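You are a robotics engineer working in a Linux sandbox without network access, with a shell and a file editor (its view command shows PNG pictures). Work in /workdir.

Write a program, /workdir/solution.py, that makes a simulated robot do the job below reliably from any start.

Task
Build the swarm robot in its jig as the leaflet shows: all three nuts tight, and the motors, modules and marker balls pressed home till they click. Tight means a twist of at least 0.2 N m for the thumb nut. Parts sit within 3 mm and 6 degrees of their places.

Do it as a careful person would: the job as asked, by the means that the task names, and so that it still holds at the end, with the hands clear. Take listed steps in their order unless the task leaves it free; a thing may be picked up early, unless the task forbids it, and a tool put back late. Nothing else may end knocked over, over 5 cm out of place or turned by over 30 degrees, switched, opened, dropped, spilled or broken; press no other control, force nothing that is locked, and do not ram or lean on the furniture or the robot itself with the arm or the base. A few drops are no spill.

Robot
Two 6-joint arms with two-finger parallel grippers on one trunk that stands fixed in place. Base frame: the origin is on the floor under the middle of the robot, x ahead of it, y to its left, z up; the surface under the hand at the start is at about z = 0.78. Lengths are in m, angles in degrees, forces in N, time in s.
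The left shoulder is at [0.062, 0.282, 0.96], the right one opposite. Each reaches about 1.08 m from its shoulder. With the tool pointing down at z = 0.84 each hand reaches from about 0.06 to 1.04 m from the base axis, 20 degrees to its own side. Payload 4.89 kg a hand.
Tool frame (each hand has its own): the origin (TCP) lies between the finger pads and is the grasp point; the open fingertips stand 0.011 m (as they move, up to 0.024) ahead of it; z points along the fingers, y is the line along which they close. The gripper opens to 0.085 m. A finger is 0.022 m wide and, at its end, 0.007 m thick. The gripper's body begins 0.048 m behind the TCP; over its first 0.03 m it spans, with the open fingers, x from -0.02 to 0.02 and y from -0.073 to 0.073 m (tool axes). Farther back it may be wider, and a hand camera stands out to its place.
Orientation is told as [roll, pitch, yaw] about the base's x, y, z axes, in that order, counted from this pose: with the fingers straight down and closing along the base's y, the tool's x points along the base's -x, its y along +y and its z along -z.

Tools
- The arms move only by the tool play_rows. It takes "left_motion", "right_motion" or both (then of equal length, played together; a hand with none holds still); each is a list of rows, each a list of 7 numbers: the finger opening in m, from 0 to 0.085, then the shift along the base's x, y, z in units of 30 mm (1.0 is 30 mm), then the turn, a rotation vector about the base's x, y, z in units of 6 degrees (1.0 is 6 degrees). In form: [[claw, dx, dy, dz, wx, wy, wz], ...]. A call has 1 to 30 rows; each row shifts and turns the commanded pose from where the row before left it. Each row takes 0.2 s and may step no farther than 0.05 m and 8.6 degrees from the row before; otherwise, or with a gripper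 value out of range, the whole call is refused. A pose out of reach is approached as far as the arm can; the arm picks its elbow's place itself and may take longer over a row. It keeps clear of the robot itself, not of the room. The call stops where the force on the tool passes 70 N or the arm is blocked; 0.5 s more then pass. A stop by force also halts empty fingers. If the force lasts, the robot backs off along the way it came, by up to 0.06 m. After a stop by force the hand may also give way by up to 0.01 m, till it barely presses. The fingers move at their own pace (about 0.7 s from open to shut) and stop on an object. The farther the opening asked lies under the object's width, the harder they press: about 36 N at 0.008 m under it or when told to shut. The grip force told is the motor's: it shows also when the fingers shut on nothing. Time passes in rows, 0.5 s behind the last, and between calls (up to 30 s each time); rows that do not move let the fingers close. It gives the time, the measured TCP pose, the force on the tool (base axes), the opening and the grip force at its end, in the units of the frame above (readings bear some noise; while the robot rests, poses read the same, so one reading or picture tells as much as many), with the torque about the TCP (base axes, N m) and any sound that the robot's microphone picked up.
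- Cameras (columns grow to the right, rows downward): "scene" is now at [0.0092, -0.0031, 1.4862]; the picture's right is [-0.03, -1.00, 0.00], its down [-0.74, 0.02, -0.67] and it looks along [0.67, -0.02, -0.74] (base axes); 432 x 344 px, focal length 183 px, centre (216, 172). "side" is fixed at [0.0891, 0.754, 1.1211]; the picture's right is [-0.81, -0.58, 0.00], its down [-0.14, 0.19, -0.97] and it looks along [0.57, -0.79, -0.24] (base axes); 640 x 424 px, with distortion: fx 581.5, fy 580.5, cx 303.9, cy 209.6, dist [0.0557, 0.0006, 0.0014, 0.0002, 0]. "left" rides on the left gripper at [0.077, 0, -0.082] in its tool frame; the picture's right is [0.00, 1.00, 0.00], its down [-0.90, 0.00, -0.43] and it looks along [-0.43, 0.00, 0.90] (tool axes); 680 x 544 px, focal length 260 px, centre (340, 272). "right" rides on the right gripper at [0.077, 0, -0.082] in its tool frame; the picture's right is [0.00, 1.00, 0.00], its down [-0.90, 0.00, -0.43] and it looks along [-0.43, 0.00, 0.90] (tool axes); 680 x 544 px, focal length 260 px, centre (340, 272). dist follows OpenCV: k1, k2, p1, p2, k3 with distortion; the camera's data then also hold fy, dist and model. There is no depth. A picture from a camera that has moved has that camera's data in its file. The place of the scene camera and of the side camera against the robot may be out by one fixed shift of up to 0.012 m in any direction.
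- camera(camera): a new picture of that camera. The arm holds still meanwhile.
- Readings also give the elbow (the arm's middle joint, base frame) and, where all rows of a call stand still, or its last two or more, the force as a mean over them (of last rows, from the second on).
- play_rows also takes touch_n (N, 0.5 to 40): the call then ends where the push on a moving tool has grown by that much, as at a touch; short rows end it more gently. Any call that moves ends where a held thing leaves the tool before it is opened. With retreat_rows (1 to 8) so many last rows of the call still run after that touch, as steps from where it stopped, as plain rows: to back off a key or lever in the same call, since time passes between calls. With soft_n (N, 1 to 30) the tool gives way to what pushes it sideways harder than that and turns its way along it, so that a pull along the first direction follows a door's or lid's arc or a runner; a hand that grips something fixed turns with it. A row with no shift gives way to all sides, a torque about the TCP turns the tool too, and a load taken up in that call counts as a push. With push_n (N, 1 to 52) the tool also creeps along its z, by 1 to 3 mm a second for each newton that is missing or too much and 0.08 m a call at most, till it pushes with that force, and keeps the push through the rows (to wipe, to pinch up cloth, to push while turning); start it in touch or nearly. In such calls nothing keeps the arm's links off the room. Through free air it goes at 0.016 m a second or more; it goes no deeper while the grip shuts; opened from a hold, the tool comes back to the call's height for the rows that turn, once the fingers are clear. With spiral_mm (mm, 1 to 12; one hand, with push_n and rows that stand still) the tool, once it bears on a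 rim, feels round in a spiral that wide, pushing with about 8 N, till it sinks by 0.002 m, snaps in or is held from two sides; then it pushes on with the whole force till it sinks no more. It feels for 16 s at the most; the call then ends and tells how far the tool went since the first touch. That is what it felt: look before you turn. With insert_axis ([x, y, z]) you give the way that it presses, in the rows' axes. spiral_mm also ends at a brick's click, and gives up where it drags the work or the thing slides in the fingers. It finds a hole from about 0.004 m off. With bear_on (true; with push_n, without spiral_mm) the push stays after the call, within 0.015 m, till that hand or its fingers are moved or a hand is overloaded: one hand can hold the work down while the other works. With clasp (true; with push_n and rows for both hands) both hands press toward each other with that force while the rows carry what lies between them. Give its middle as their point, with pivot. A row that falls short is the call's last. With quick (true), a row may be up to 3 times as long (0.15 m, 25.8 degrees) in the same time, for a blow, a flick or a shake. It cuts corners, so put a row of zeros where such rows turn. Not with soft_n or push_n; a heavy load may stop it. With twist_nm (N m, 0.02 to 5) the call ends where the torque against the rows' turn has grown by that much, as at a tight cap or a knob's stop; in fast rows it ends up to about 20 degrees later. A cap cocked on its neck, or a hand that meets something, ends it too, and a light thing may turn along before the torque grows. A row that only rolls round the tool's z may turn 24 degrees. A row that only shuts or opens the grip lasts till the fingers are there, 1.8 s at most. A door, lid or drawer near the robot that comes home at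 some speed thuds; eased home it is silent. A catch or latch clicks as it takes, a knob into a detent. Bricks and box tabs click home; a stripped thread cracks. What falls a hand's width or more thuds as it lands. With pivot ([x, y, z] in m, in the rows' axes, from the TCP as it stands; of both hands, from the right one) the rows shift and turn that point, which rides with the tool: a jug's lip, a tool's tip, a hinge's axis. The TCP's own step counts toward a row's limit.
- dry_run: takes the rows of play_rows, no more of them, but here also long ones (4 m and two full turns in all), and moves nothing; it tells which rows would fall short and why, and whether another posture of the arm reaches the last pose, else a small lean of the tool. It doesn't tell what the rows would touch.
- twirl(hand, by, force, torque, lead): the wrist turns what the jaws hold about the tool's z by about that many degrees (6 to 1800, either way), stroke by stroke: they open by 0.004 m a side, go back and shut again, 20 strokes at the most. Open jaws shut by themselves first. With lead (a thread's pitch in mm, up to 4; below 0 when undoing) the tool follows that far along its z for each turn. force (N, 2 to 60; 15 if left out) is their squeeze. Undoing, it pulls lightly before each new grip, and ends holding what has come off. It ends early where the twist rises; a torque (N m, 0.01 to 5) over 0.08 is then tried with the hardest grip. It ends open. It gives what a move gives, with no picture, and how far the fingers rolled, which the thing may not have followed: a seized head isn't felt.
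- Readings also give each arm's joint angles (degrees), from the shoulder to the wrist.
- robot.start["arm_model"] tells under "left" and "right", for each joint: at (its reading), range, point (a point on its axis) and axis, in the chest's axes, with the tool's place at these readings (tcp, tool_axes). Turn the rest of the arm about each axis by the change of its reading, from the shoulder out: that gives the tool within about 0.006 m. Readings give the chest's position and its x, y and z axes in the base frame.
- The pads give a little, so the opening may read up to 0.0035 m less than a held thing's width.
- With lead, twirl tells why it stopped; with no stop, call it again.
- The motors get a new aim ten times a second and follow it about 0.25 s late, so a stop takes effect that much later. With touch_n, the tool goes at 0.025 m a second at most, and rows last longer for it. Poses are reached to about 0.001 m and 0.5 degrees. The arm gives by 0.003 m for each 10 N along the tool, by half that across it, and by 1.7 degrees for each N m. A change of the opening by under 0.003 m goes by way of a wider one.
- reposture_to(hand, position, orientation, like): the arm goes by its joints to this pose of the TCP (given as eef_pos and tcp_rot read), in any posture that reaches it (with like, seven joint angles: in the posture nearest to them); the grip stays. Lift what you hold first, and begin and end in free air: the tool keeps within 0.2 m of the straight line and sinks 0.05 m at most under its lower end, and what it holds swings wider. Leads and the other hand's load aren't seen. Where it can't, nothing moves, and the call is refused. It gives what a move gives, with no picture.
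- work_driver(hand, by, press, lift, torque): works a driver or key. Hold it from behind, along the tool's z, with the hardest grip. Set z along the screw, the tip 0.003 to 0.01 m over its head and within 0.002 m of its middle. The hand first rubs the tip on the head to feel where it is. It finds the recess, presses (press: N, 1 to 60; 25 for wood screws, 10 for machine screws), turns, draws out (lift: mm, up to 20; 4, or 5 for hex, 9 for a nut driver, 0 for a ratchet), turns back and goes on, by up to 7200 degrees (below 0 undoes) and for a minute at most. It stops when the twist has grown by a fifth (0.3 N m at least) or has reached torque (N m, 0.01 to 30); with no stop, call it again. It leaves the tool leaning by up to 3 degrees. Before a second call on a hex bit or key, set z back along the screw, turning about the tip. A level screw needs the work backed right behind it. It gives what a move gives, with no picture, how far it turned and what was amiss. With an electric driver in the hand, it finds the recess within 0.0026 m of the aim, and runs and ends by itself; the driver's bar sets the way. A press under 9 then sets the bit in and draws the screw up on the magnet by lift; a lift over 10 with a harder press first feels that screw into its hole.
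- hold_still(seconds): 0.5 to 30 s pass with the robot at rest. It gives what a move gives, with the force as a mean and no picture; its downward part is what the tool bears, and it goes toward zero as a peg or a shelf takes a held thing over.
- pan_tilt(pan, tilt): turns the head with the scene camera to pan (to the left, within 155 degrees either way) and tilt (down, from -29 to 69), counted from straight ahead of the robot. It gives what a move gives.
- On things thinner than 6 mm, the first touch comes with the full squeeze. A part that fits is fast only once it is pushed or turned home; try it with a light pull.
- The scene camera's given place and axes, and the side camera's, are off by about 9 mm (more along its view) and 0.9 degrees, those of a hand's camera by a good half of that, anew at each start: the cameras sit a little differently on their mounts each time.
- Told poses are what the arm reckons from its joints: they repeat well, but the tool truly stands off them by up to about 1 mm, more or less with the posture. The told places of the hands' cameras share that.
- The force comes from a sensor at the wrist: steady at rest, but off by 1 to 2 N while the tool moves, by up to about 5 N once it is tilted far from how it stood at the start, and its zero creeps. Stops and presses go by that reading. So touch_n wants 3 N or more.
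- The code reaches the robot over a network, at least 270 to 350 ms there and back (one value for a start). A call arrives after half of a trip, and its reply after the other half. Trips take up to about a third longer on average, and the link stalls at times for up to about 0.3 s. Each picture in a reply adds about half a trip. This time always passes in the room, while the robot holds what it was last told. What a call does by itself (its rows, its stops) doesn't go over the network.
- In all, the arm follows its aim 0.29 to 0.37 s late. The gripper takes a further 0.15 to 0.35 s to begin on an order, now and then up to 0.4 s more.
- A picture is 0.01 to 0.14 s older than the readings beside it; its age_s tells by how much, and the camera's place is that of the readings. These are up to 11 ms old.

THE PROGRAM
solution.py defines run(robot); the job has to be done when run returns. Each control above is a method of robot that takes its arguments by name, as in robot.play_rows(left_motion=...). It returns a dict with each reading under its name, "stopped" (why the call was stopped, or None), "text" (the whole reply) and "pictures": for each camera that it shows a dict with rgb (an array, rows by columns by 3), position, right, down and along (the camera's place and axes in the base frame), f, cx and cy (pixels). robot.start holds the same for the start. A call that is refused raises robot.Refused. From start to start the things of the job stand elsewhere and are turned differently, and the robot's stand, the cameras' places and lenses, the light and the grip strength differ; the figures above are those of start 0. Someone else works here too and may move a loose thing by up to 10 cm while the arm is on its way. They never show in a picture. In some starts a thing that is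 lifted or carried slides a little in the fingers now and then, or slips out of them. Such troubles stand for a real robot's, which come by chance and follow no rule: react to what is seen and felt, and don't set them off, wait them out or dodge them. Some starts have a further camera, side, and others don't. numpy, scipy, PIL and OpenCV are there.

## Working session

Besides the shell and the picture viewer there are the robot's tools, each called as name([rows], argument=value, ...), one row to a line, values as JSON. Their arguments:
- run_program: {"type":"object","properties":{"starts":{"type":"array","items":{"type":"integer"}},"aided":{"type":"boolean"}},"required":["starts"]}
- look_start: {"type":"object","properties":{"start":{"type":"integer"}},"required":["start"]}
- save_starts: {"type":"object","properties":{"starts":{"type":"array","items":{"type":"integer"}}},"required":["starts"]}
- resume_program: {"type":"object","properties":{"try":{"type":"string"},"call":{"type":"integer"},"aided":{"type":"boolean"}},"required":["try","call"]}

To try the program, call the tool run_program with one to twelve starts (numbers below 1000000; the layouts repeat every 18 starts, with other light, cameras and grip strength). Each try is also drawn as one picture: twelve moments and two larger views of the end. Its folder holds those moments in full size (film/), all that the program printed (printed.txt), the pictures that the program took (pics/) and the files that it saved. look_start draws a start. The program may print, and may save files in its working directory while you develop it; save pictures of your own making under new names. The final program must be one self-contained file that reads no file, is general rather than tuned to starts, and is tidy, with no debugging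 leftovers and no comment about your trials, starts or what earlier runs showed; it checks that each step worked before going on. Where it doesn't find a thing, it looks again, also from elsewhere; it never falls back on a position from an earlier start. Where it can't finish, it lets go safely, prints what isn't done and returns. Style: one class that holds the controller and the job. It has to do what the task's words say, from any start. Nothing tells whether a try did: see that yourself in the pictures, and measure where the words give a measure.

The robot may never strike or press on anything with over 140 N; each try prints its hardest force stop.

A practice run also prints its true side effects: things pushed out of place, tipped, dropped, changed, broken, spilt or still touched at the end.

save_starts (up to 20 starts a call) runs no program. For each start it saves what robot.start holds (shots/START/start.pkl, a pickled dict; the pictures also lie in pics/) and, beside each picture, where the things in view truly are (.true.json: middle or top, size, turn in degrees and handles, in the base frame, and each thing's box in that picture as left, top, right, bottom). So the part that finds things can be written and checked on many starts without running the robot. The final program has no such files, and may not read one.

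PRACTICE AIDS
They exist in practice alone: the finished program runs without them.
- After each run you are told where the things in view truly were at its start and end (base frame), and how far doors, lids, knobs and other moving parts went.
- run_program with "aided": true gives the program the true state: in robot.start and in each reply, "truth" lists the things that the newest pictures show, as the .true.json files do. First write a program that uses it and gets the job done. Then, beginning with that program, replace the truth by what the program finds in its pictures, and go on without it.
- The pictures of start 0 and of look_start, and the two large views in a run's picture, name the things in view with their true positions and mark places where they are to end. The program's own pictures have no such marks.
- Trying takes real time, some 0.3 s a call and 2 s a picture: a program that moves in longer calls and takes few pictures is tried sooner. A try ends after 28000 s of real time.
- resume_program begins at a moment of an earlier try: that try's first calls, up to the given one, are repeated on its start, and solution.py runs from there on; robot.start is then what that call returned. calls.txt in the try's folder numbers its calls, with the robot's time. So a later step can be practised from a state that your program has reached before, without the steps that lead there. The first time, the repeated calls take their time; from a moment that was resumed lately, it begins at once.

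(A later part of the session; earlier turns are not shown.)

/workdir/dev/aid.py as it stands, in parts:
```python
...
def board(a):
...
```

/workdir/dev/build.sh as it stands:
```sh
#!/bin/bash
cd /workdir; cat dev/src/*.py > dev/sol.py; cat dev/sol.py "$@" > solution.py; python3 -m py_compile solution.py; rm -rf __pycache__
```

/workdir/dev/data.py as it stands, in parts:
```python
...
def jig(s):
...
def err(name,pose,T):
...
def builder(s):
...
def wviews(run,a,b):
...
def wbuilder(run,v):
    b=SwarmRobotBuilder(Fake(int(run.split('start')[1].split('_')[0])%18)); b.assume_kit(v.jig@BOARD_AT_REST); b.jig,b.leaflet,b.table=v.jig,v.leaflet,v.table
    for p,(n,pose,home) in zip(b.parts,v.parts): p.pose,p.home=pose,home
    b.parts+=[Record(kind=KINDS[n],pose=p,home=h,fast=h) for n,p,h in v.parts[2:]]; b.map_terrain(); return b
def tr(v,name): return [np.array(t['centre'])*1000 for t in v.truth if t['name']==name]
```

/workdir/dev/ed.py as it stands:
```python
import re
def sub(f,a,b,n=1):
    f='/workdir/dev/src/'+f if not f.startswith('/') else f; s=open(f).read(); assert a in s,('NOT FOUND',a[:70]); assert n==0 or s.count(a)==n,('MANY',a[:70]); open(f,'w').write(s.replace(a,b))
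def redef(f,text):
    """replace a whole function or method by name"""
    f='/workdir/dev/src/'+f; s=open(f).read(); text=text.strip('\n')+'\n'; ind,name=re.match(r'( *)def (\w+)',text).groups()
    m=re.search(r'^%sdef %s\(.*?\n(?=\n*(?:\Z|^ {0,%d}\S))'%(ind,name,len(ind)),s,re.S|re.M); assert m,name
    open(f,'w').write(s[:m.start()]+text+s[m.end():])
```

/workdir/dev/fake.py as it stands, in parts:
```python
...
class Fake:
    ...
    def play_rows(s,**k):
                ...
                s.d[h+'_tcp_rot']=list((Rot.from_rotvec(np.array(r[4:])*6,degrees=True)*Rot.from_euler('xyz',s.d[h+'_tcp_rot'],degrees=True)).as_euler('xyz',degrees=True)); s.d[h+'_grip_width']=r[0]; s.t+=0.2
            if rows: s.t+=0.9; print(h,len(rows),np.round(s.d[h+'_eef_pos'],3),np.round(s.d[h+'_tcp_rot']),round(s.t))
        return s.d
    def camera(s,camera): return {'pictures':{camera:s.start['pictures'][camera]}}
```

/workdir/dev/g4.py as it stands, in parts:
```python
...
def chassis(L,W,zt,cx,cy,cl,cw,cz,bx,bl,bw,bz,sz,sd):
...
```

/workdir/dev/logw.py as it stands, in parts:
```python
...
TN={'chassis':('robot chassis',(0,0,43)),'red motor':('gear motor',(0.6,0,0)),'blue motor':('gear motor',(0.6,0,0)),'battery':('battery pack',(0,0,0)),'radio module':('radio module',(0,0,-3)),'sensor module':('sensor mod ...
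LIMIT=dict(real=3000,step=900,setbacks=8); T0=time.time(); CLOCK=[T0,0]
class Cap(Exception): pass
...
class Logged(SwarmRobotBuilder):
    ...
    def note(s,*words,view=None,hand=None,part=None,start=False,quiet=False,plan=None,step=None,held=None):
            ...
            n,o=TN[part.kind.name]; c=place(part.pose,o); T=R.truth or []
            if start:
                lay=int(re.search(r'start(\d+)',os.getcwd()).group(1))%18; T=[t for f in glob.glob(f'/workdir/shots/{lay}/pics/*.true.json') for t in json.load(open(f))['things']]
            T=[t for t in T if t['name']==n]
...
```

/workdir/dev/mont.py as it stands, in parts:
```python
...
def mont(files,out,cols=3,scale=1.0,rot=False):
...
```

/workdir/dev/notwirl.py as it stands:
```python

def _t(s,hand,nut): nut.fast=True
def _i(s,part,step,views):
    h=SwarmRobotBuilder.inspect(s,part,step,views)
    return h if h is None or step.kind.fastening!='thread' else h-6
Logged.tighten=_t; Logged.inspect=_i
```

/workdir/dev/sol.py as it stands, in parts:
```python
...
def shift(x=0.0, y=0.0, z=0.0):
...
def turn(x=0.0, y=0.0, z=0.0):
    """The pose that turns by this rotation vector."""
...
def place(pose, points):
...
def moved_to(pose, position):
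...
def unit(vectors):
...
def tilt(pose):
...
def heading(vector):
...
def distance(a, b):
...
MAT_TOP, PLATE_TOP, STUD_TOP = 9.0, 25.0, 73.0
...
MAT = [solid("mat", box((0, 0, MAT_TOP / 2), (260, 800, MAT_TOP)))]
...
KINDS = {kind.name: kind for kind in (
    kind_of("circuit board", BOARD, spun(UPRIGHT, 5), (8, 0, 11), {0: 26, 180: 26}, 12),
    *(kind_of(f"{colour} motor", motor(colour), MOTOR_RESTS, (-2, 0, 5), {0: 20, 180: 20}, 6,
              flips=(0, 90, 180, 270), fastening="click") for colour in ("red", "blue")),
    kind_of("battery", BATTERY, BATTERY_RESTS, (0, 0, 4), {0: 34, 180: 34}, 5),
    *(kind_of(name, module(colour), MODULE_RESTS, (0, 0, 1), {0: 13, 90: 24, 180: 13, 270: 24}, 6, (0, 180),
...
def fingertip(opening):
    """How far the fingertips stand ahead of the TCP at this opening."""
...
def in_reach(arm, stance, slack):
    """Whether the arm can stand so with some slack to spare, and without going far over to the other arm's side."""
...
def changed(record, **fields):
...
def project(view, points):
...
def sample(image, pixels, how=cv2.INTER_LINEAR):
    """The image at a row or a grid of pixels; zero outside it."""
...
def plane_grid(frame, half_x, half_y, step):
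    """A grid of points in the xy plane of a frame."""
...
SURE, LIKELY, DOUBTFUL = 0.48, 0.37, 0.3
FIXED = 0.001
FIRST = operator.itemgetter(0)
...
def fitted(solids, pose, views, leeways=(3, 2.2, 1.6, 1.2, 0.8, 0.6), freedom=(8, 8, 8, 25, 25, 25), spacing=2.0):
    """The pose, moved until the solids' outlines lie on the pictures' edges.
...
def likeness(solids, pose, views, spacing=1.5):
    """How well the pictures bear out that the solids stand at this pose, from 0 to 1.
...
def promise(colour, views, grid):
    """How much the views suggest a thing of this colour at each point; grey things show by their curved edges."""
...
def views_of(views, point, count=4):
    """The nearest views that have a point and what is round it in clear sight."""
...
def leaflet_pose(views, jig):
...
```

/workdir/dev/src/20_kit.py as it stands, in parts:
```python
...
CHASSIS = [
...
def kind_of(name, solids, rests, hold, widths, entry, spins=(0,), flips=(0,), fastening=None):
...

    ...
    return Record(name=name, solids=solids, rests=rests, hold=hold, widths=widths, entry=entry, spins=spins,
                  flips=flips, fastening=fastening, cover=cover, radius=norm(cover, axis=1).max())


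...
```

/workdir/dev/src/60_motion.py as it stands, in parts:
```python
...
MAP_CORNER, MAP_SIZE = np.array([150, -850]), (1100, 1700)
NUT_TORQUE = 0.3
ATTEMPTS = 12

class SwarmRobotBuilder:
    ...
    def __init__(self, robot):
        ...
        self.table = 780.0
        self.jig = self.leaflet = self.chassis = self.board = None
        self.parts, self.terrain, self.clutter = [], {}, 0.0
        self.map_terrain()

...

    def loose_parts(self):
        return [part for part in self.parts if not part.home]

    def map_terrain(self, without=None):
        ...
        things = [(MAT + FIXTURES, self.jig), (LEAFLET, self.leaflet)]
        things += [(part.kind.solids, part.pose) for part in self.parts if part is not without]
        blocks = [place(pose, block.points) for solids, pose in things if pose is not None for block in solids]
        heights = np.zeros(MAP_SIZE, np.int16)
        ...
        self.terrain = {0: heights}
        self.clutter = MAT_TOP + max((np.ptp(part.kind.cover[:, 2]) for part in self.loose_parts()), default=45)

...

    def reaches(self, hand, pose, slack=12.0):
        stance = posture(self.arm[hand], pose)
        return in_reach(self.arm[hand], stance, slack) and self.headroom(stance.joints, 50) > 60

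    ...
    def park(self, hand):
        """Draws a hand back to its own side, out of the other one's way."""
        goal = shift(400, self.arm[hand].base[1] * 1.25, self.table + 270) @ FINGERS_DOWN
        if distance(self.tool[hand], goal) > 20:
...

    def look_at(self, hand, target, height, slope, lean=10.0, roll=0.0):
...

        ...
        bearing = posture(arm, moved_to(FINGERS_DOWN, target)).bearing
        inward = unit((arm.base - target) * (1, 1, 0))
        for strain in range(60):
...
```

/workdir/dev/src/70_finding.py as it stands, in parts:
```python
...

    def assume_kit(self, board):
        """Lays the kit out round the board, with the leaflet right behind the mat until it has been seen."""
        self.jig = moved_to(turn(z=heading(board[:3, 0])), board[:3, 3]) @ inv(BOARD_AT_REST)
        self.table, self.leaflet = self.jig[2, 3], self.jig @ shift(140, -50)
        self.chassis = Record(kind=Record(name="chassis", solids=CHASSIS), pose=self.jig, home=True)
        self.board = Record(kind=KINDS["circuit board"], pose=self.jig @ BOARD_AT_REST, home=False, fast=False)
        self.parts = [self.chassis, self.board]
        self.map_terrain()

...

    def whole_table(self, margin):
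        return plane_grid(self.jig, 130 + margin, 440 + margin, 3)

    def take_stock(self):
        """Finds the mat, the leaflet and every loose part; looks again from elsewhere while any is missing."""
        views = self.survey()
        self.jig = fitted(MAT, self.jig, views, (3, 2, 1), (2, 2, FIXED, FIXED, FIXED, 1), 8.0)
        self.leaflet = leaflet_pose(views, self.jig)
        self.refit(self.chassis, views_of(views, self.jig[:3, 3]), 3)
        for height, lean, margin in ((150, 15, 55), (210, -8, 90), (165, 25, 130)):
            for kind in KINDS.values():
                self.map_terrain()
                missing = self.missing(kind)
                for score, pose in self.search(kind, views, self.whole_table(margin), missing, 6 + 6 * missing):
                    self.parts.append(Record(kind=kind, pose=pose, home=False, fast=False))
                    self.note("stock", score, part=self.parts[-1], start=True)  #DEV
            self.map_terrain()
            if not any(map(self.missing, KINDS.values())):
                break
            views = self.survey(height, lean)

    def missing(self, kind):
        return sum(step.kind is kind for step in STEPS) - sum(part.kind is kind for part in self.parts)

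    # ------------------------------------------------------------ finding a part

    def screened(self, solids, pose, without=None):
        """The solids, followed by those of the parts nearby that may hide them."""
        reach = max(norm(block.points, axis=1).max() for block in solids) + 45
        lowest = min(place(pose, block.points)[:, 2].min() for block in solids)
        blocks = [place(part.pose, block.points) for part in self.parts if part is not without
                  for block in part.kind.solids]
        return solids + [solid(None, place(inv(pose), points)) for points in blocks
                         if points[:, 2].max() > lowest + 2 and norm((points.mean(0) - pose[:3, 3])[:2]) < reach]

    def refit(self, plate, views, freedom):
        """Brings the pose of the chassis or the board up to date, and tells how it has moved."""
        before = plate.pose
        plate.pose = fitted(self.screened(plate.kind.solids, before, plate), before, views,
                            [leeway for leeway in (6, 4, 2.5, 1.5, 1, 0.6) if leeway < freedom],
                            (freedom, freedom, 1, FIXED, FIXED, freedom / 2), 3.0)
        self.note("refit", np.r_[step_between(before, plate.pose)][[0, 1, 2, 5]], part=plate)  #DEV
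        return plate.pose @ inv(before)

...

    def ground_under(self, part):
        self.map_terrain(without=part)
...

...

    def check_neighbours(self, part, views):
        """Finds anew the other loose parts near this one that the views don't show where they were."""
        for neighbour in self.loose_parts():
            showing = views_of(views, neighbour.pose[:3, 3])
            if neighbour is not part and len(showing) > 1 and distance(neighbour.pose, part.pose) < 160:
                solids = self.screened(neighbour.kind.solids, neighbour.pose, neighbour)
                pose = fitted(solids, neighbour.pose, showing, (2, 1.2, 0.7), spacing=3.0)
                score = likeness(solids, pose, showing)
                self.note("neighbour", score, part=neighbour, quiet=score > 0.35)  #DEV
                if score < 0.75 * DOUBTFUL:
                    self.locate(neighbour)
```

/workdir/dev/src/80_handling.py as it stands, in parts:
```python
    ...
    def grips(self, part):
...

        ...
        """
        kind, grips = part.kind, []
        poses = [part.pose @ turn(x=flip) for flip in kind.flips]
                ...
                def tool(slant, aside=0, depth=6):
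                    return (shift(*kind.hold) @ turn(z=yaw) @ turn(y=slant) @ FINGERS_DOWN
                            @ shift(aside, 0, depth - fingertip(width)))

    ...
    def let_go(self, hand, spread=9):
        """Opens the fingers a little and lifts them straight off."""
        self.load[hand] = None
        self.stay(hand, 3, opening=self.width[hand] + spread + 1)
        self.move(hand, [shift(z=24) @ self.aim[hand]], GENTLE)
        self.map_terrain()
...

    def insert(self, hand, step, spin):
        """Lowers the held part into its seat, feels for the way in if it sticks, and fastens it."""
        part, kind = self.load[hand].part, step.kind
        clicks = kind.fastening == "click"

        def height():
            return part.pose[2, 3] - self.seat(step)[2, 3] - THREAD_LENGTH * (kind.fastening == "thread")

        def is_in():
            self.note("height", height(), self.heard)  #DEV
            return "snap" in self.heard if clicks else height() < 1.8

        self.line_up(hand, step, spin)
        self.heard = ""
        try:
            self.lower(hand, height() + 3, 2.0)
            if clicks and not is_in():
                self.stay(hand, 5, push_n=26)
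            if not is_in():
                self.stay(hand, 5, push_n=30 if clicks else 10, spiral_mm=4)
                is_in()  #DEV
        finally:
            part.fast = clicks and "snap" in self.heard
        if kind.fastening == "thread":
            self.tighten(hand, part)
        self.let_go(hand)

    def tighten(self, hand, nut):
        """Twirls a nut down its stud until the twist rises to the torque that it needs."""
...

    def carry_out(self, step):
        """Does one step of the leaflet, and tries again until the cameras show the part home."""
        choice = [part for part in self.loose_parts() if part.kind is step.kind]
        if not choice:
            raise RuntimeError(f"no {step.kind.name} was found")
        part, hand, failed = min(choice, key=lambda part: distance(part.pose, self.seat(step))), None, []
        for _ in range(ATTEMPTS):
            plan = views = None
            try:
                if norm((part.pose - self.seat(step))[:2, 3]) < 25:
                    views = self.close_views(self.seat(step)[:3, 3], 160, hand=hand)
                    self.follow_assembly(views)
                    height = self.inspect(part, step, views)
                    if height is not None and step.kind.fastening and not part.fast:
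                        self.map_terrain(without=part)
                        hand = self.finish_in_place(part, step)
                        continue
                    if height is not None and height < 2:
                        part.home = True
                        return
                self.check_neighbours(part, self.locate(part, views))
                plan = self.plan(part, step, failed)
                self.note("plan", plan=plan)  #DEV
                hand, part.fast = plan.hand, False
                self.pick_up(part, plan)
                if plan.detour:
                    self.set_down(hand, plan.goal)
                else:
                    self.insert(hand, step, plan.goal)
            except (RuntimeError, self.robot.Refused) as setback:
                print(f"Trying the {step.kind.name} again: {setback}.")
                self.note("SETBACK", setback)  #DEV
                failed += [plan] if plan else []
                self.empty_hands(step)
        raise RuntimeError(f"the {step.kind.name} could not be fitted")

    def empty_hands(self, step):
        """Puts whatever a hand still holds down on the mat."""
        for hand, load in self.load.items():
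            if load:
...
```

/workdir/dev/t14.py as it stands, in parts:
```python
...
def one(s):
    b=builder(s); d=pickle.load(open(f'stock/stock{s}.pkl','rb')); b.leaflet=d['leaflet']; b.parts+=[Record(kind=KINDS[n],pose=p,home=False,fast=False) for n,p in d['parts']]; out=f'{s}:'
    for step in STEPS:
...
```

View /workdir/pics/m.png

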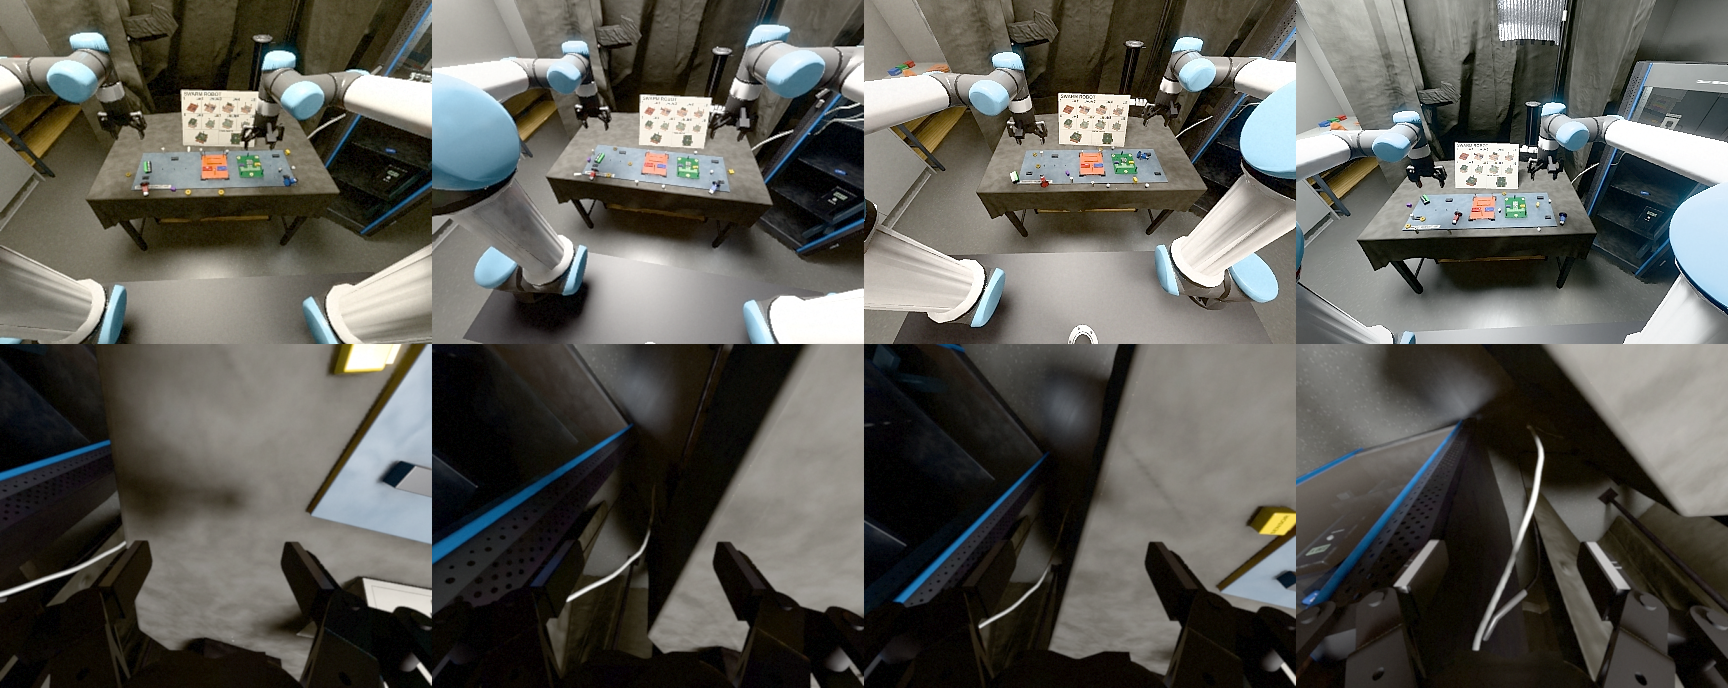

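```bash
cd /workdir/dev && export OMP_NUM_THREADS=1 OPENBLAS_NUM_THREADS=1 && python3 - <<'E'
from ed import *
f='/workdir/dev/fake.py'
sub(f,"            if rows: s.t+=0.9; print(h,len(rows),np.round(s.d[h+'_eef_pos'],3),np.round(s.d[h+'_tcp_rot']),round(s.t))\n","            if rows: s.t+=0.9\n")
sub(f,"    def camera(s,camera): return {'pictures':{camera:s.start['pictures'][camera]}}","""    def camera(s,camera):
        R=Rot.from_euler('xyz',s.d[camera+'_tcp_rot'],degrees=True).as_matrix()@np.diag([-1.,1,-1])
        return {'pictures':{camera:{**s.start['pictures'][camera],'position':s.d[camera+'_eef_pos']+R@[.0769,0,-.08145],'right':R@[0,1,0],'down':R@[-.9,0,-.43],'along':R@[-.43,0,.9]}}}""")
E
cat > t18.py <<'E'
from data import *
o=[]
def sv(b,rows,h=180):
    V=[]
    for side in(-1,1):
        hand=b.eye_for(place(b.jig,(0,side*400,0)))
        for y in (60,230,400):
            for x,lean,roll in rows: V.append(b.look_at(hand,place(b.jig,(x,side*y,0)),h,(0,-.2),lean,roll*side))
    return V
for rows in ([(-90,10,0),(30,10,0),(150,10,0)],[(-70,10,0),(50,10,0),(170,20,0)],[(-70,10,0),(60,15,0),(200,25,0)]):
  for s in (0,1,8):
    b=builder(s); V=sv(b,rows); A=b.whole_table(55); A[...,2]+=15
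    cnt=sum((sample(cv2.erode(v.clear,np.ones((21,21),np.uint8),borderValue=0),project(v,A),cv2.INTER_NEAREST)>0)&(norm(A-v.pose[:3,3],axis=2)<310) for v in V)
    print(rows,s,[(cnt==k).mean().round(3) for k in range(4)],max(v.pose[2,3] for v in V)-780,b.robot.t)
    o.append(cv2.applyColorMap((np.clip(cnt,0,5)*51).astype(np.uint8),cv2.COLORMAP_VIRIDIS)[...,::-1])
mont(o,'../pics/m.png',3)
E
python3 t18.py | sed 's/np.float64//g'
```

```text
[(-90, 10, 0), (30, 10, 0), (150, 10, 0)] 0 [(0.0), (0.067), (0.217), (0.186)] 212.0562959882426 47.80000000000006
[(-90, 10, 0), (30, 10, 0), (150, 10, 0)] 1 [(0.0), (0.069), (0.209), (0.198)] 202.77876349965777 48.40000000000006
[(-90, 10, 0), (30, 10, 0), (150, 10, 0)] 8 [(0.0), (0.075), (0.2), (0.202)] 220.3787634996579 48.00000000000006
[(-70, 10, 0), (50, 10, 0), (170, 20, 0)] 0 [(0.014), (0.094), (0.209), (0.168)] 180.00000000000068 46.200000000000045
[(-70, 10, 0), (50, 10, 0), (170, 20, 0)] 1 [(0.013), (0.097), (0.203), (0.176)] 180.97987285513045 46.40000000000005
[(-70, 10, 0), (50, 10, 0), (170, 20, 0)] 8 [(0.009), (0.107), (0.198), (0.186)] 192.59895071748826 45.80000000000004
[(-70, 10, 0), (60, 15, 0), (200, 25, 0)] 0 [(0.014), (0.093), (0.222), (0.177)] 184.7456717015125 47.20000000000005
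[(-70, 10, 0), (60, 15, 0), (200, 25, 0)] 1 [(0.013), (0.097), (0.215), (0.185)] 191.2212712619381 47.400000000000055
[(-70, 10, 0), (60, 15, 0), (200, 25, 0)] 8 [(0.009), (0.108), (0.207), (0.195)] 200.0212712619384 46.800000000000054
```

View /workdir/pics/m.png

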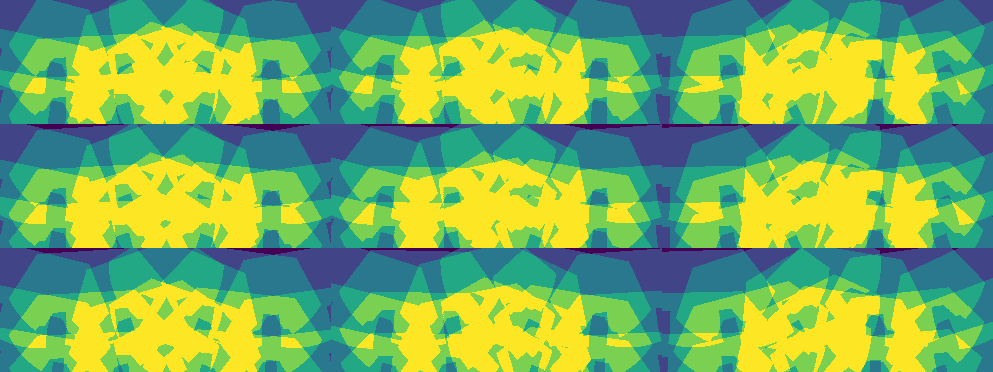

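```bash
cd /workdir/dev && export OMP_NUM_THREADS=1 OPENBLAS_NUM_THREADS=1 && cp -r src /tmp/src_before_011 && python3 - <<'E'
from ed import *
import re
f='70_finding.py'
redef(f,'''
    def survey(self, height=180, roll=0):
        """Views that cover the mat and the table round it, every spot from several places."""
        views = []
        for side in (-1, 1):
            hand, xs = self.eye_for(place(self.jig, (0, side * 400, 0))), [-170, -70, 40, 150]
            for y in (60, 230, 400):
                views += [self.look_at(hand, place(self.jig, (x, side * y, 0)), height, (0, -0.2), 10, roll) for x in xs]
                xs.reverse()
        return views
''')
sub(f,'''    def whole_table(self, margin):
        return plane_grid(self.jig, 130 + margin, 440 + margin, 3)

''','')
redef(f,'''
    def take_stock(self):
        """Finds the mat, the leaflet, the chassis and every loose part."""
        views = self.survey()
        self.jig = fitted(MAT, self.jig, views, (3, 2, 1), (2, 2, FIXED, FIXED, FIXED, 1), 8.0)
        self.leaflet = leaflet_pose(views, self.jig)
        self.refit(self.chassis, views_of(views, self.jig[:3, 3]), 3)
        self.find_missing(views, plane_grid(self.jig, *WORKSPACE, 3))

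    def find_missing(self, views, area):
        """Notes the missing parts that the views show within a grid of points; doubtful ones get a closer look."""
        def note_found(kind, pose):
            self.parts.append(Record(kind=kind, pose=pose, home=False, fast=False, rolled=False))
            self.map_terrain()
            self.note("stock", score, part=self.parts[-1], start=True)  #DEV

        doubtful = []
        self.map_terrain()
        for kind in filter(self.missing, KINDS.values()):
            for score, pose in self.search(kind, views, area, self.missing(kind)):
                if score > SURE and self.missing(kind):
                    note_found(kind, pose)
                else:
                    doubtful.append((score, kind, pose))
        for _, kind, pose in sorted(doubtful, key=FIRST, reverse=True):
            if self.missing(kind) and self.is_vacant(pose):
                score, pose = self.examine(kind, pose, self.close_views(pose[:3, 3], kind))
                self.note("doubtful", kind.name, _, score)  #DEV
                if score > LIKELY:
                    note_found(kind, pose)

    def recover(self, kind, spot=None):
        """Looks for missing parts of a kind: all round the spot where one was, then over the whole table."""
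        if spot is not None and self.missing(kind):
            views = [self.look_at(self.eye_for(spot), spot + (x, y, 0), 170, (0, -0.2))
                     for x, y in ((-90, -75), (0, -75), (90, -75), (90, 75), (0, 75), (-90, 75))]
            self.find_missing(views, plane_grid(shift(*spot), 190, 190, 3))
        for height, roll in ((160, 35), (200, -35)):
            if self.missing(kind):
                self.find_missing(self.survey(height, roll), plane_grid(self.jig, *WORKSPACE, 3))
''')
redef(f,'''
    def identify(self, kind, views, spot, guesses=()):
        """How sure it is that a part of this kind rests near the spot, and its pose."""
        views = views_of(views, spot)
        if len(views) < 2:
            return 0.0, None
        around = self.ground(plane_grid(shift(*spot), kind.radius, kind.radius, 2), round(kind.radius ** 2 / 500))
        low, high = np.percentile(around, (15, 80))
        floors = np.linspace(low, min(high, low + 22), min(round((high - low) / 4.5), 5) + 1)
        best, guesses = (0.0, None), [*guesses, *rough_poses(kind, views, spot, floors)]
        for _ in range(3):
            score, pose = max((self.settled(kind, guess, views) for guess in guesses), key=FIRST)
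            improved, best = score > max(best[0] + 0.02, 0.8 * DOUBTFUL), max(best, (score, pose), key=FIRST)
            if not improved:
                break
            guesses = [pose @ turn(*axis * max(8, 45 - 1.4 * kind.radius)) for axis in np.r_[np.eye(3), -np.eye(3)]]
        return best

    def is_vacant(self, pose):
        return all(distance(pose, part.pose) > 11 for part in self.parts)
''')
redef(f,'''
    def search(self, kind, views, area, wanted):
        """Scores and poses of the likeliest parts of a kind within a grid of points, apart from known ones."""
        area[..., 2] = self.ground(area, -3) + 12
        hope = promise(kind.solids[0].colour, views, area)
        hope *= np.where(self.ground(area, 8) > self.table + MAT_TOP + 1, 0.15, 1.0)
        hope = cv2.GaussianBlur(hope, (0, 0), kind.radius / 4 / norm(area[0, 0, :2] - area[0, 1, :2]))
        hope *= (np.abs(place(inv(self.jig), area)[..., :2]) < WORKSPACE).all(2)
        found, size = [], max(kind.radius, 32)
        for _ in range(round(1200 / size)):
            spot = area[np.unravel_index(hope.argmax(), hope.shape)]
            if hope.max() < 0.003 or sum(score > SURE for score, _ in found) >= wanted:
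                break
            score, pose = self.identify(kind, views, spot)
            hope *= np.interp(norm((area - spot)[..., :2], axis=2), (size / 2, size), (0, 1))
            if score > DOUBTFUL and self.is_vacant(pose):
                hope[norm((area - pose[:3, 3])[..., :2], axis=2) < kind.radius + 4] *= score < SURE
                rivals = [entry for entry in found if distance(entry[1], pose) < 14] + [(score, pose)]
                found = [entry for entry in found if distance(entry[1], pose) >= 14] + [max(rivals, key=FIRST)]
        return sorted(found, key=FIRST, reverse=True)[:wanted + 2]
''')
redef(f,'''
    def close_views(self, point, kind, roll=0.0, hand=None):
        """Views from three sides of a part at this point."""
        self.map_terrain()
        hand = hand if hand in self.eyes else self.eye_for(point)
        return [self.look_at(hand, point, max(150, 1.8 * kind.radius), slope, 10, roll)
                for slope in ((-0.6, -0.3), (0.6, -0.3), (0, 0.25))]

    def examine(self, kind, pose, views):
        """How sure close views make it that a part rests at about this pose, and its exact pose."""
        best = self.settled(kind, pose, views)
        if best[0] < SURE + 0.05:
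            best = max(best, self.identify(kind, views, pose[:3, 3], [pose]), key=FIRST)
        return best
''')
redef(f,'''
    def locate(self, part, views):
        """Brings a loose part's pose up to date, and tells whether it is where it was; if not, it is looked for."""
        self.parts = [known for known in self.parts if known is not part]
        self.map_terrain()
        score, pose = self.examine(part.kind, part.pose, views)
        self.note("locate", score, part=changed(part, pose=pose))  #DEV
        if score > LIKELY and self.is_vacant(pose):
            part.pose = pose
            self.parts.append(part)
            return True
        spot = np.r_[part.pose[:2, 3], self.table + PLATE_TOP]
        self.find_missing(views, plane_grid(shift(*spot), 150, 150, 3))
        self.recover(part.kind, spot)
        return False
''')
s=open('src/'+f).read(); a=s.index('    def ground_under'); b=s.index('    def check_neighbours'); open('src/'+f,'w').write(s[:a]+s[b:])
sub(f,"self.locate(neighbour)","self.locate(neighbour, self.close_views(neighbour.pose[:3, 3], neighbour.kind))")
sub(f,"home=False, fast=False)\n        self.parts = [self.chassis","home=False, fast=False,\n                            rolled=False)\n        self.parts = [self.chassis")
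f='60_motion.py'
sub(f,"NUT_TORQUE = 0.3\n","WORKSPACE = (260, 560)\nNUT_TORQUE = 0.3\n")
sub(f,'''        return in_reach(self.arm[hand], stance, slack) and self.headroom(stance.joints, 50) > 60''','''        sideways = 0 if self.jig is None else place(inv(self.jig), [*stance.joints, pose[:3, 3]])[:, 1]
        return (in_reach(self.arm[hand], stance, slack) and np.abs(sideways).max() < WORKSPACE[1] + 40
                and self.headroom(stance.joints, 50) > 60)''')
sub(f,'''    def reaches(self, hand, pose, slack=12.0):
''','''    def reaches(self, hand, pose, slack=12.0):
        """Whether the arm gets to the pose with its wrist clear of things, and not beyond the table's ends."""
''')
sub(f,"base[1] * 1.25","base[1]")
sub(f,"inward = unit((arm.base - target) * (1, 1, 0))","inward = unit((arm.base * (1, 0.5, 1) - target) * (1, 1, 0))")
E
sed -i 's/^for rows in .*/for rows in ([(x,10,r) for x in(-170,-70,40,150)] for r in(0,35)):/' t18.py; ./build.sh; python3 t18.py | sed 's/np.float64//g' | cut -c55-
```

```text
Traceback (most recent call last):
  File "/workdir/dev/t18.py", line 12, in <module>
    b=builder(s); V=sv(b,rows); A=b.whole_table(55); A[...,2]+=15
                                  ^^^^^^^^^^^^^
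AttributeError: 'SwarmRobotBuilder' object has no attribute 'whole_table'
```

```bash
cd /workdir/dev && export OMP_NUM_THREADS=1 OPENBLAS_NUM_THREADS=1 && python3 - <<'E'
from ed import *
f='70_finding.py'
redef(f,'''
    def assume_kit(self, board):
        """Lays the kit out round the board, with the leaflet right behind the mat until it has been seen."""
        self.jig = moved_to(turn(z=heading(board[:3, 0])), board[:3, 3]) @ inv(BOARD_AT_REST)
        self.table, self.leaflet = self.jig[2, 3], self.jig @ shift(140, -50)
        self.chassis.pose, self.board.pose = self.jig, self.jig @ BOARD_AT_REST
        self.map_terrain()
''')
sub(f,'''            self.parts.append(Record(kind=kind, pose=pose, home=False, fast=False, rolled=False))
            self.map_terrain()
            self.note("stock", score, part=self.parts[-1], start=True)  #DEV
''','''            self.note("stock", score, part=Record(kind=kind, pose=pose), start=True)  #DEV
            self.missing(kind)[0].pose = pose
            self.map_terrain()
''')
sub(f,"self.search(kind, views, area, self.missing(kind))","self.search(kind, views, area, len(self.missing(kind)))")
sub(f,'''    def missing(self, kind):
        return sum(step.kind is kind for step in STEPS) - sum(part.kind is kind for part in self.parts)
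''','''    def missing(self, kind):
        return [part for part in self.parts if part.kind is kind and part.pose is None]
''')
sub(f,"for part in self.parts if part is not without\n","for part in self.known_parts() if part is not without\n")
sub(f,"> 11 for part in self.parts)","> 11 for part in self.known_parts())")
redef(f,'''
    def locate(self, part, views):
        """Brings a loose part's pose up to date, and tells whether it is where it was; if not, it is looked for."""
        before, part.pose = part.pose, None
        self.map_terrain()
        score, pose = self.examine(part.kind, before, views)
        self.note("locate", score, part=changed(part, pose=pose))  #DEV
        if score > LIKELY and self.is_vacant(pose):
            part.pose = pose
            return True
        spot = np.r_[before[:2, 3], self.table + PLATE_TOP]
        self.find_missing(views, plane_grid(shift(*spot), 150, 150, 3))
        self.recover(part.kind, spot)
        return False
''')
redef(f,'''
    def check_neighbours(self, part, views):
        """Finds anew the other loose parts near this one that the views don't show where they were."""
        for neighbour in self.loose_parts():
            showing = views_of(views, neighbour.pose[:3, 3])
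            if neighbour is not part and len(showing) > 1 and distance(neighbour.pose, part.pose) < 160:
                solids = self.screened(neighbour.kind.solids, neighbour.pose, neighbour)
                pose = fitted(solids, neighbour.pose, showing, (2, 1.2, 0.7), spacing=3.0)
                score = likeness(solids, pose, showing)
                self.note("neighbour", score, part=neighbour, quiet=score > 0.35)  #DEV
                if score < 0.75 * DOUBTFUL:
                    self.locate(neighbour, self.close_views(neighbour.pose[:3, 3], neighbour.kind))
''')
f='60_motion.py'
sub(f,'''        self.jig = self.leaflet = self.chassis = self.board = None
        self.parts, self.terrain, self.clutter = [], {}, 0.0
''','''        self.jig = self.leaflet = None
        self.parts = [Record(kind=step.kind, pose=None, home=False, fast=False, rolled=False) for step in STEPS]
        self.board = next(part for part in self.parts if part.kind.solids is BOARD)
        self.chassis = Record(kind=Record(name="chassis", solids=CHASSIS), pose=None, home=True)
        self.parts.insert(0, self.chassis)
        self.terrain, self.clutter = {}, 0.0
''')
sub(f,'''    def loose_parts(self):
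        return [part for part in self.parts if not part.home]
''','''    def known_parts(self):
        return [part for part in self.parts if part.pose is not None]

    def loose_parts(self):
        return [part for part in self.known_parts() if not part.home]
''')
sub(f,'''                    self.load[hand] = None
                    raise RuntimeError("it slipped out of the fingers")''','''                    self.load[hand] = None
                    load.part.pose[2, 3] = self.ground(load.part.pose[:3, 3], -3) + 10
                    raise RuntimeError("it slipped out of the fingers")''')
sub(f,"ATTEMPTS = 12","ATTEMPTS = 16")
sub(f,"for part in self.loose_parts()), default=45)","for part in self.parts if not part.home), default=45)")
f='20_kit.py'
sub(f,'''                  flips=flips, fastening=fastening, cover=cover, radius=norm(cover, axis=1).max())
''','''                  flips=flips, fastening=fastening, cover=cover, radius=norm(cover, axis=1).max(), standoff=0)


def by_its_wheel(kind):
    """A motor as it is taken by the rim of its wheel, to be laid on its next side."""
    return changed(kind, hold=(28, 0, 0), widths={90: 10, 270: 10}, standoff=21, rests=[kind.rests[0] @ turn(x=90)])
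''')
f='80_handling.py'
sub(f,"kind, grips = part.kind, []","kind, grips = by_its_wheel(part.kind) if part.rolled else part.kind, []")
sub(f,"depth - fingertip(width)))","depth - kind.standoff - fingertip(width)))")
redef(f,'''
    def insert(self, hand, step, spin):
        """Lowers the held part into its seat, feels for the way in if it sticks, and fastens it."""
        part, kind = self.load[hand].part, step.kind
        clicks = kind.fastening == "click"

        def height():
            self.note("height", part.pose[2, 3] - self.seat(step)[2, 3], self.heard)  #DEV
            return part.pose[2, 3] - self.seat(step)[2, 3] - THREAD_LENGTH * (kind.fastening == "thread")

        self.heard = ""
        self.line_up(hand, step, spin)
        try:
            self.lower(hand, height() + 3, 2.0)
            if clicks and "snap" not in self.heard:
                self.stay(hand, 5, push_n=26)
            if height() > SEATED and "snap" not in self.heard:
                self.stay(hand, 5, push_n=30 if clicks else 10, spiral_mm=4)
                height()  #DEV
        finally:
            part.fast = clicks and "snap" in self.heard
        part.rolled = clicks and not part.fast and len(kind.flips) > 1 and height() < SEATED
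        if part.rolled:
            raise RuntimeError("it sits in its cradle but does not click this side up")
        if kind.fastening == "thread":
            self.tighten(hand, part)
        self.let_go(hand)
''')
redef(f,'''
    def carry_out(self, step):
        """Does one step of the leaflet, and tries again until the cameras show the part home."""
        part, hand, failed = self.part_for(step), None, []
        for _ in range(ATTEMPTS):
            part, plan = self.part_for(step) if part.pose is None else part, None
            try:
                if norm((part.pose - self.seat(step))[:2, 3]) > 25:
                    views = self.close_views(part.pose[:3, 3], step.kind, (0, 30, -30)[len(failed) % 3])
                else:
                    views = self.close_views(self.seat(step)[:3, 3], step.kind, hand=hand)
                    self.follow_assembly(views)
                    height = self.inspect(part, step, views)
                    if height is not None and step.kind.fastening and not part.fast:
                        self.map_terrain(without=part)
                        hand = self.finish_in_place(part, step)
                        continue
                    if height is not None and height < SEATED:
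                        part.home = True
                        return
                if not self.locate(part, views):
                    raise RuntimeError("it is not where it was")
                self.check_neighbours(part, views)
                plan = self.plan(part, step, failed)
                self.note("plan", plan=plan)  #DEV
                hand = plan.hand
                self.pick_up(part, plan)
                part.fast = part.rolled = False
                if plan.detour:
                    self.set_down(hand, plan.goal)
                else:
                    self.insert(hand, step, plan.goal)
            except (RuntimeError, self.robot.Refused) as setback:
                print(f"Trying the {step.kind.name} again: {setback}.")
                self.note("SETBACK", setback)  #DEV
                failed += [plan] if plan and not part.rolled else []
                self.empty_hands(step)
        raise RuntimeError(f"the {step.kind.name} could not be fitted")
''')
sub(f,'''    def carry_out(self, step):''','''    def part_for(self, step):
        """The loose part of the right kind that lies nearest to the step's seat."""
        if not any(part.kind is step.kind for part in self.loose_parts()):
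            self.recover(step.kind)
        choice = [part for part in self.loose_parts() if part.kind is step.kind]
        if not choice:
            raise RuntimeError(f"no {step.kind.name} was found")
        return min(choice, key=lambda part: distance(part.pose, self.seat(step)))

    def carry_out(self, step):''')
sub('60_motion.py',"NUT_TORQUE = 0.3\n","SEATED = 1.8\nNUT_TORQUE = 0.3\n")
f='/workdir/dev/data.py'
sub(f,"""    b.parts+=[Record(kind=KINDS[n],pose=p,home=h,fast=h) for n,p,h in v.parts[2:]]; b.map_terrain(); return b""","    b.map_terrain(); return b")
sub(f,"    for p,(n,pose,home) in zip(b.parts,v.parts): p.pose,p.home=pose,home\n","    free=list(b.parts)\n    for n,pose,home in v.parts:\n        p=free.pop([q.kind.name for q in free].index(n)); p.pose,p.home=pose,home\n")
sub('/workdir/dev/t18.py',"b.whole_table(55)","plane_grid(b.jig,185,495,3)")
sub('/workdir/dev/t14.py',"b.parts+=[Record(kind=KINDS[n],pose=p,home=False,fast=False) for n,p in d['parts']];","[setattr(b.missing(KINDS[n])[0],'pose',p) for n,p in d['parts']];")
sub('/workdir/dev/logw.py',"            if start:\n","            if start and R.n<120:\n")
E
./build.sh; python3 t18.py | sed 's/np.float64//g' | cut -c55-
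cat > t19.py <<'E'
from data import *
run='010_start20'; V=wviews(run,220,225); b=wbuilder(run,V[0]); K=b.board.kind; p0=b.board.pose; b.board.pose=None; b.map_terrain()
t=time.time(); sc,p=b.settled(K,p0,V); print('settled',sc,likeness(K.solids,p,V),err(K.name,p,V[0].truth),time.time()-t, len(views_of(V,p0[:3,3])))
t=time.time(); sc,p=b.identify(K,V,p0[:3,3]+[8,-6,0]); print('identify',sc,p is not None and err(K.name,p,V[0].truth),time.time()-t)
t=time.time(); print([(sc,err(K.name,p,V[0].truth)) for sc,p in b.search(K,V,plane_grid(shift(*p0[:3,3]),150,150,3),1)],time.time()-t)
run='010_start0'; V=wviews(run,81,87); b=wbuilder(run,V[0]); part=b.parts[2]; part.rolled=True
t=time.time(); p=b.plan(part,STEPS[1],[]); print(p.hand,p.cost,p.grip.cost,180-tilt(p.tool),180-tilt(p.goal@p.grip.tool),p.spread,place(inv(b.jig),p.goal[:3,3]),time.time()-t)
E
python3 t19.py
```

```text
)] 0 [(0.0), (0.004), (0.091), (0.128)] 212.0562959882419 58.60000000000015
)] 1 [(0.0), (0.008), (0.083), (0.14)] 202.77876349965754 59.000000000000156
)] 8 [(0.0), (0.012), (0.077), (0.151)] 220.3787634996579 58.60000000000014
, 35)] 0 [(0.0), (0.006), (0.054), (0.202)] 218.94148616915936 58.60000000000015
, 35)] 1 [(0.0), (0.006), (0.059), (0.204)] 224.0047194816467 58.60000000000015
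, 35)] 8 [(0.0), (0.005), (0.063), (0.198)] 218.15914274068302 58.200000000000145
settled 0.7025100514528352 0.7025100514528352 (array([ 0.05, -0.36, -1.62]), np.float64(1.77863817720369e-05), 0) 0.28601956367492676 3
identify 0.7032928981646354 (array([ 0.06, -0.39, -1.63]), np.float64(1.7600994619320316e-05), 0) 3.946842670440674
[(np.float64(0.703189202308819), (array([ 0.05, -0.37, -1.62]), np.float64(1.7580275371856632e-05), 0))] 4.5594916343688965
right 122.47742657385946 61.509161874446576 49.00246960040647 46.23875609296496 16 [-60.   144.    25.22] 0.9111628532409668
```

```bash
cd /workdir && rm -f runs/010_start20/w_0[3-9]*.pkl runs/010_start20/w_[12]*.pkl && sed -i "s/LIMIT=dict(real=3000,step=900,setbacks=8)/LIMIT=dict(real=1800,step=600,setbacks=10)/" dev/logw.py && dev/build.sh dev/logw.py dev/notwirl.py; free -m | head -2
```

```text
               total        used        free      shared  buff/cache   available
Mem:            3984         380        3462          13         377        3604
```

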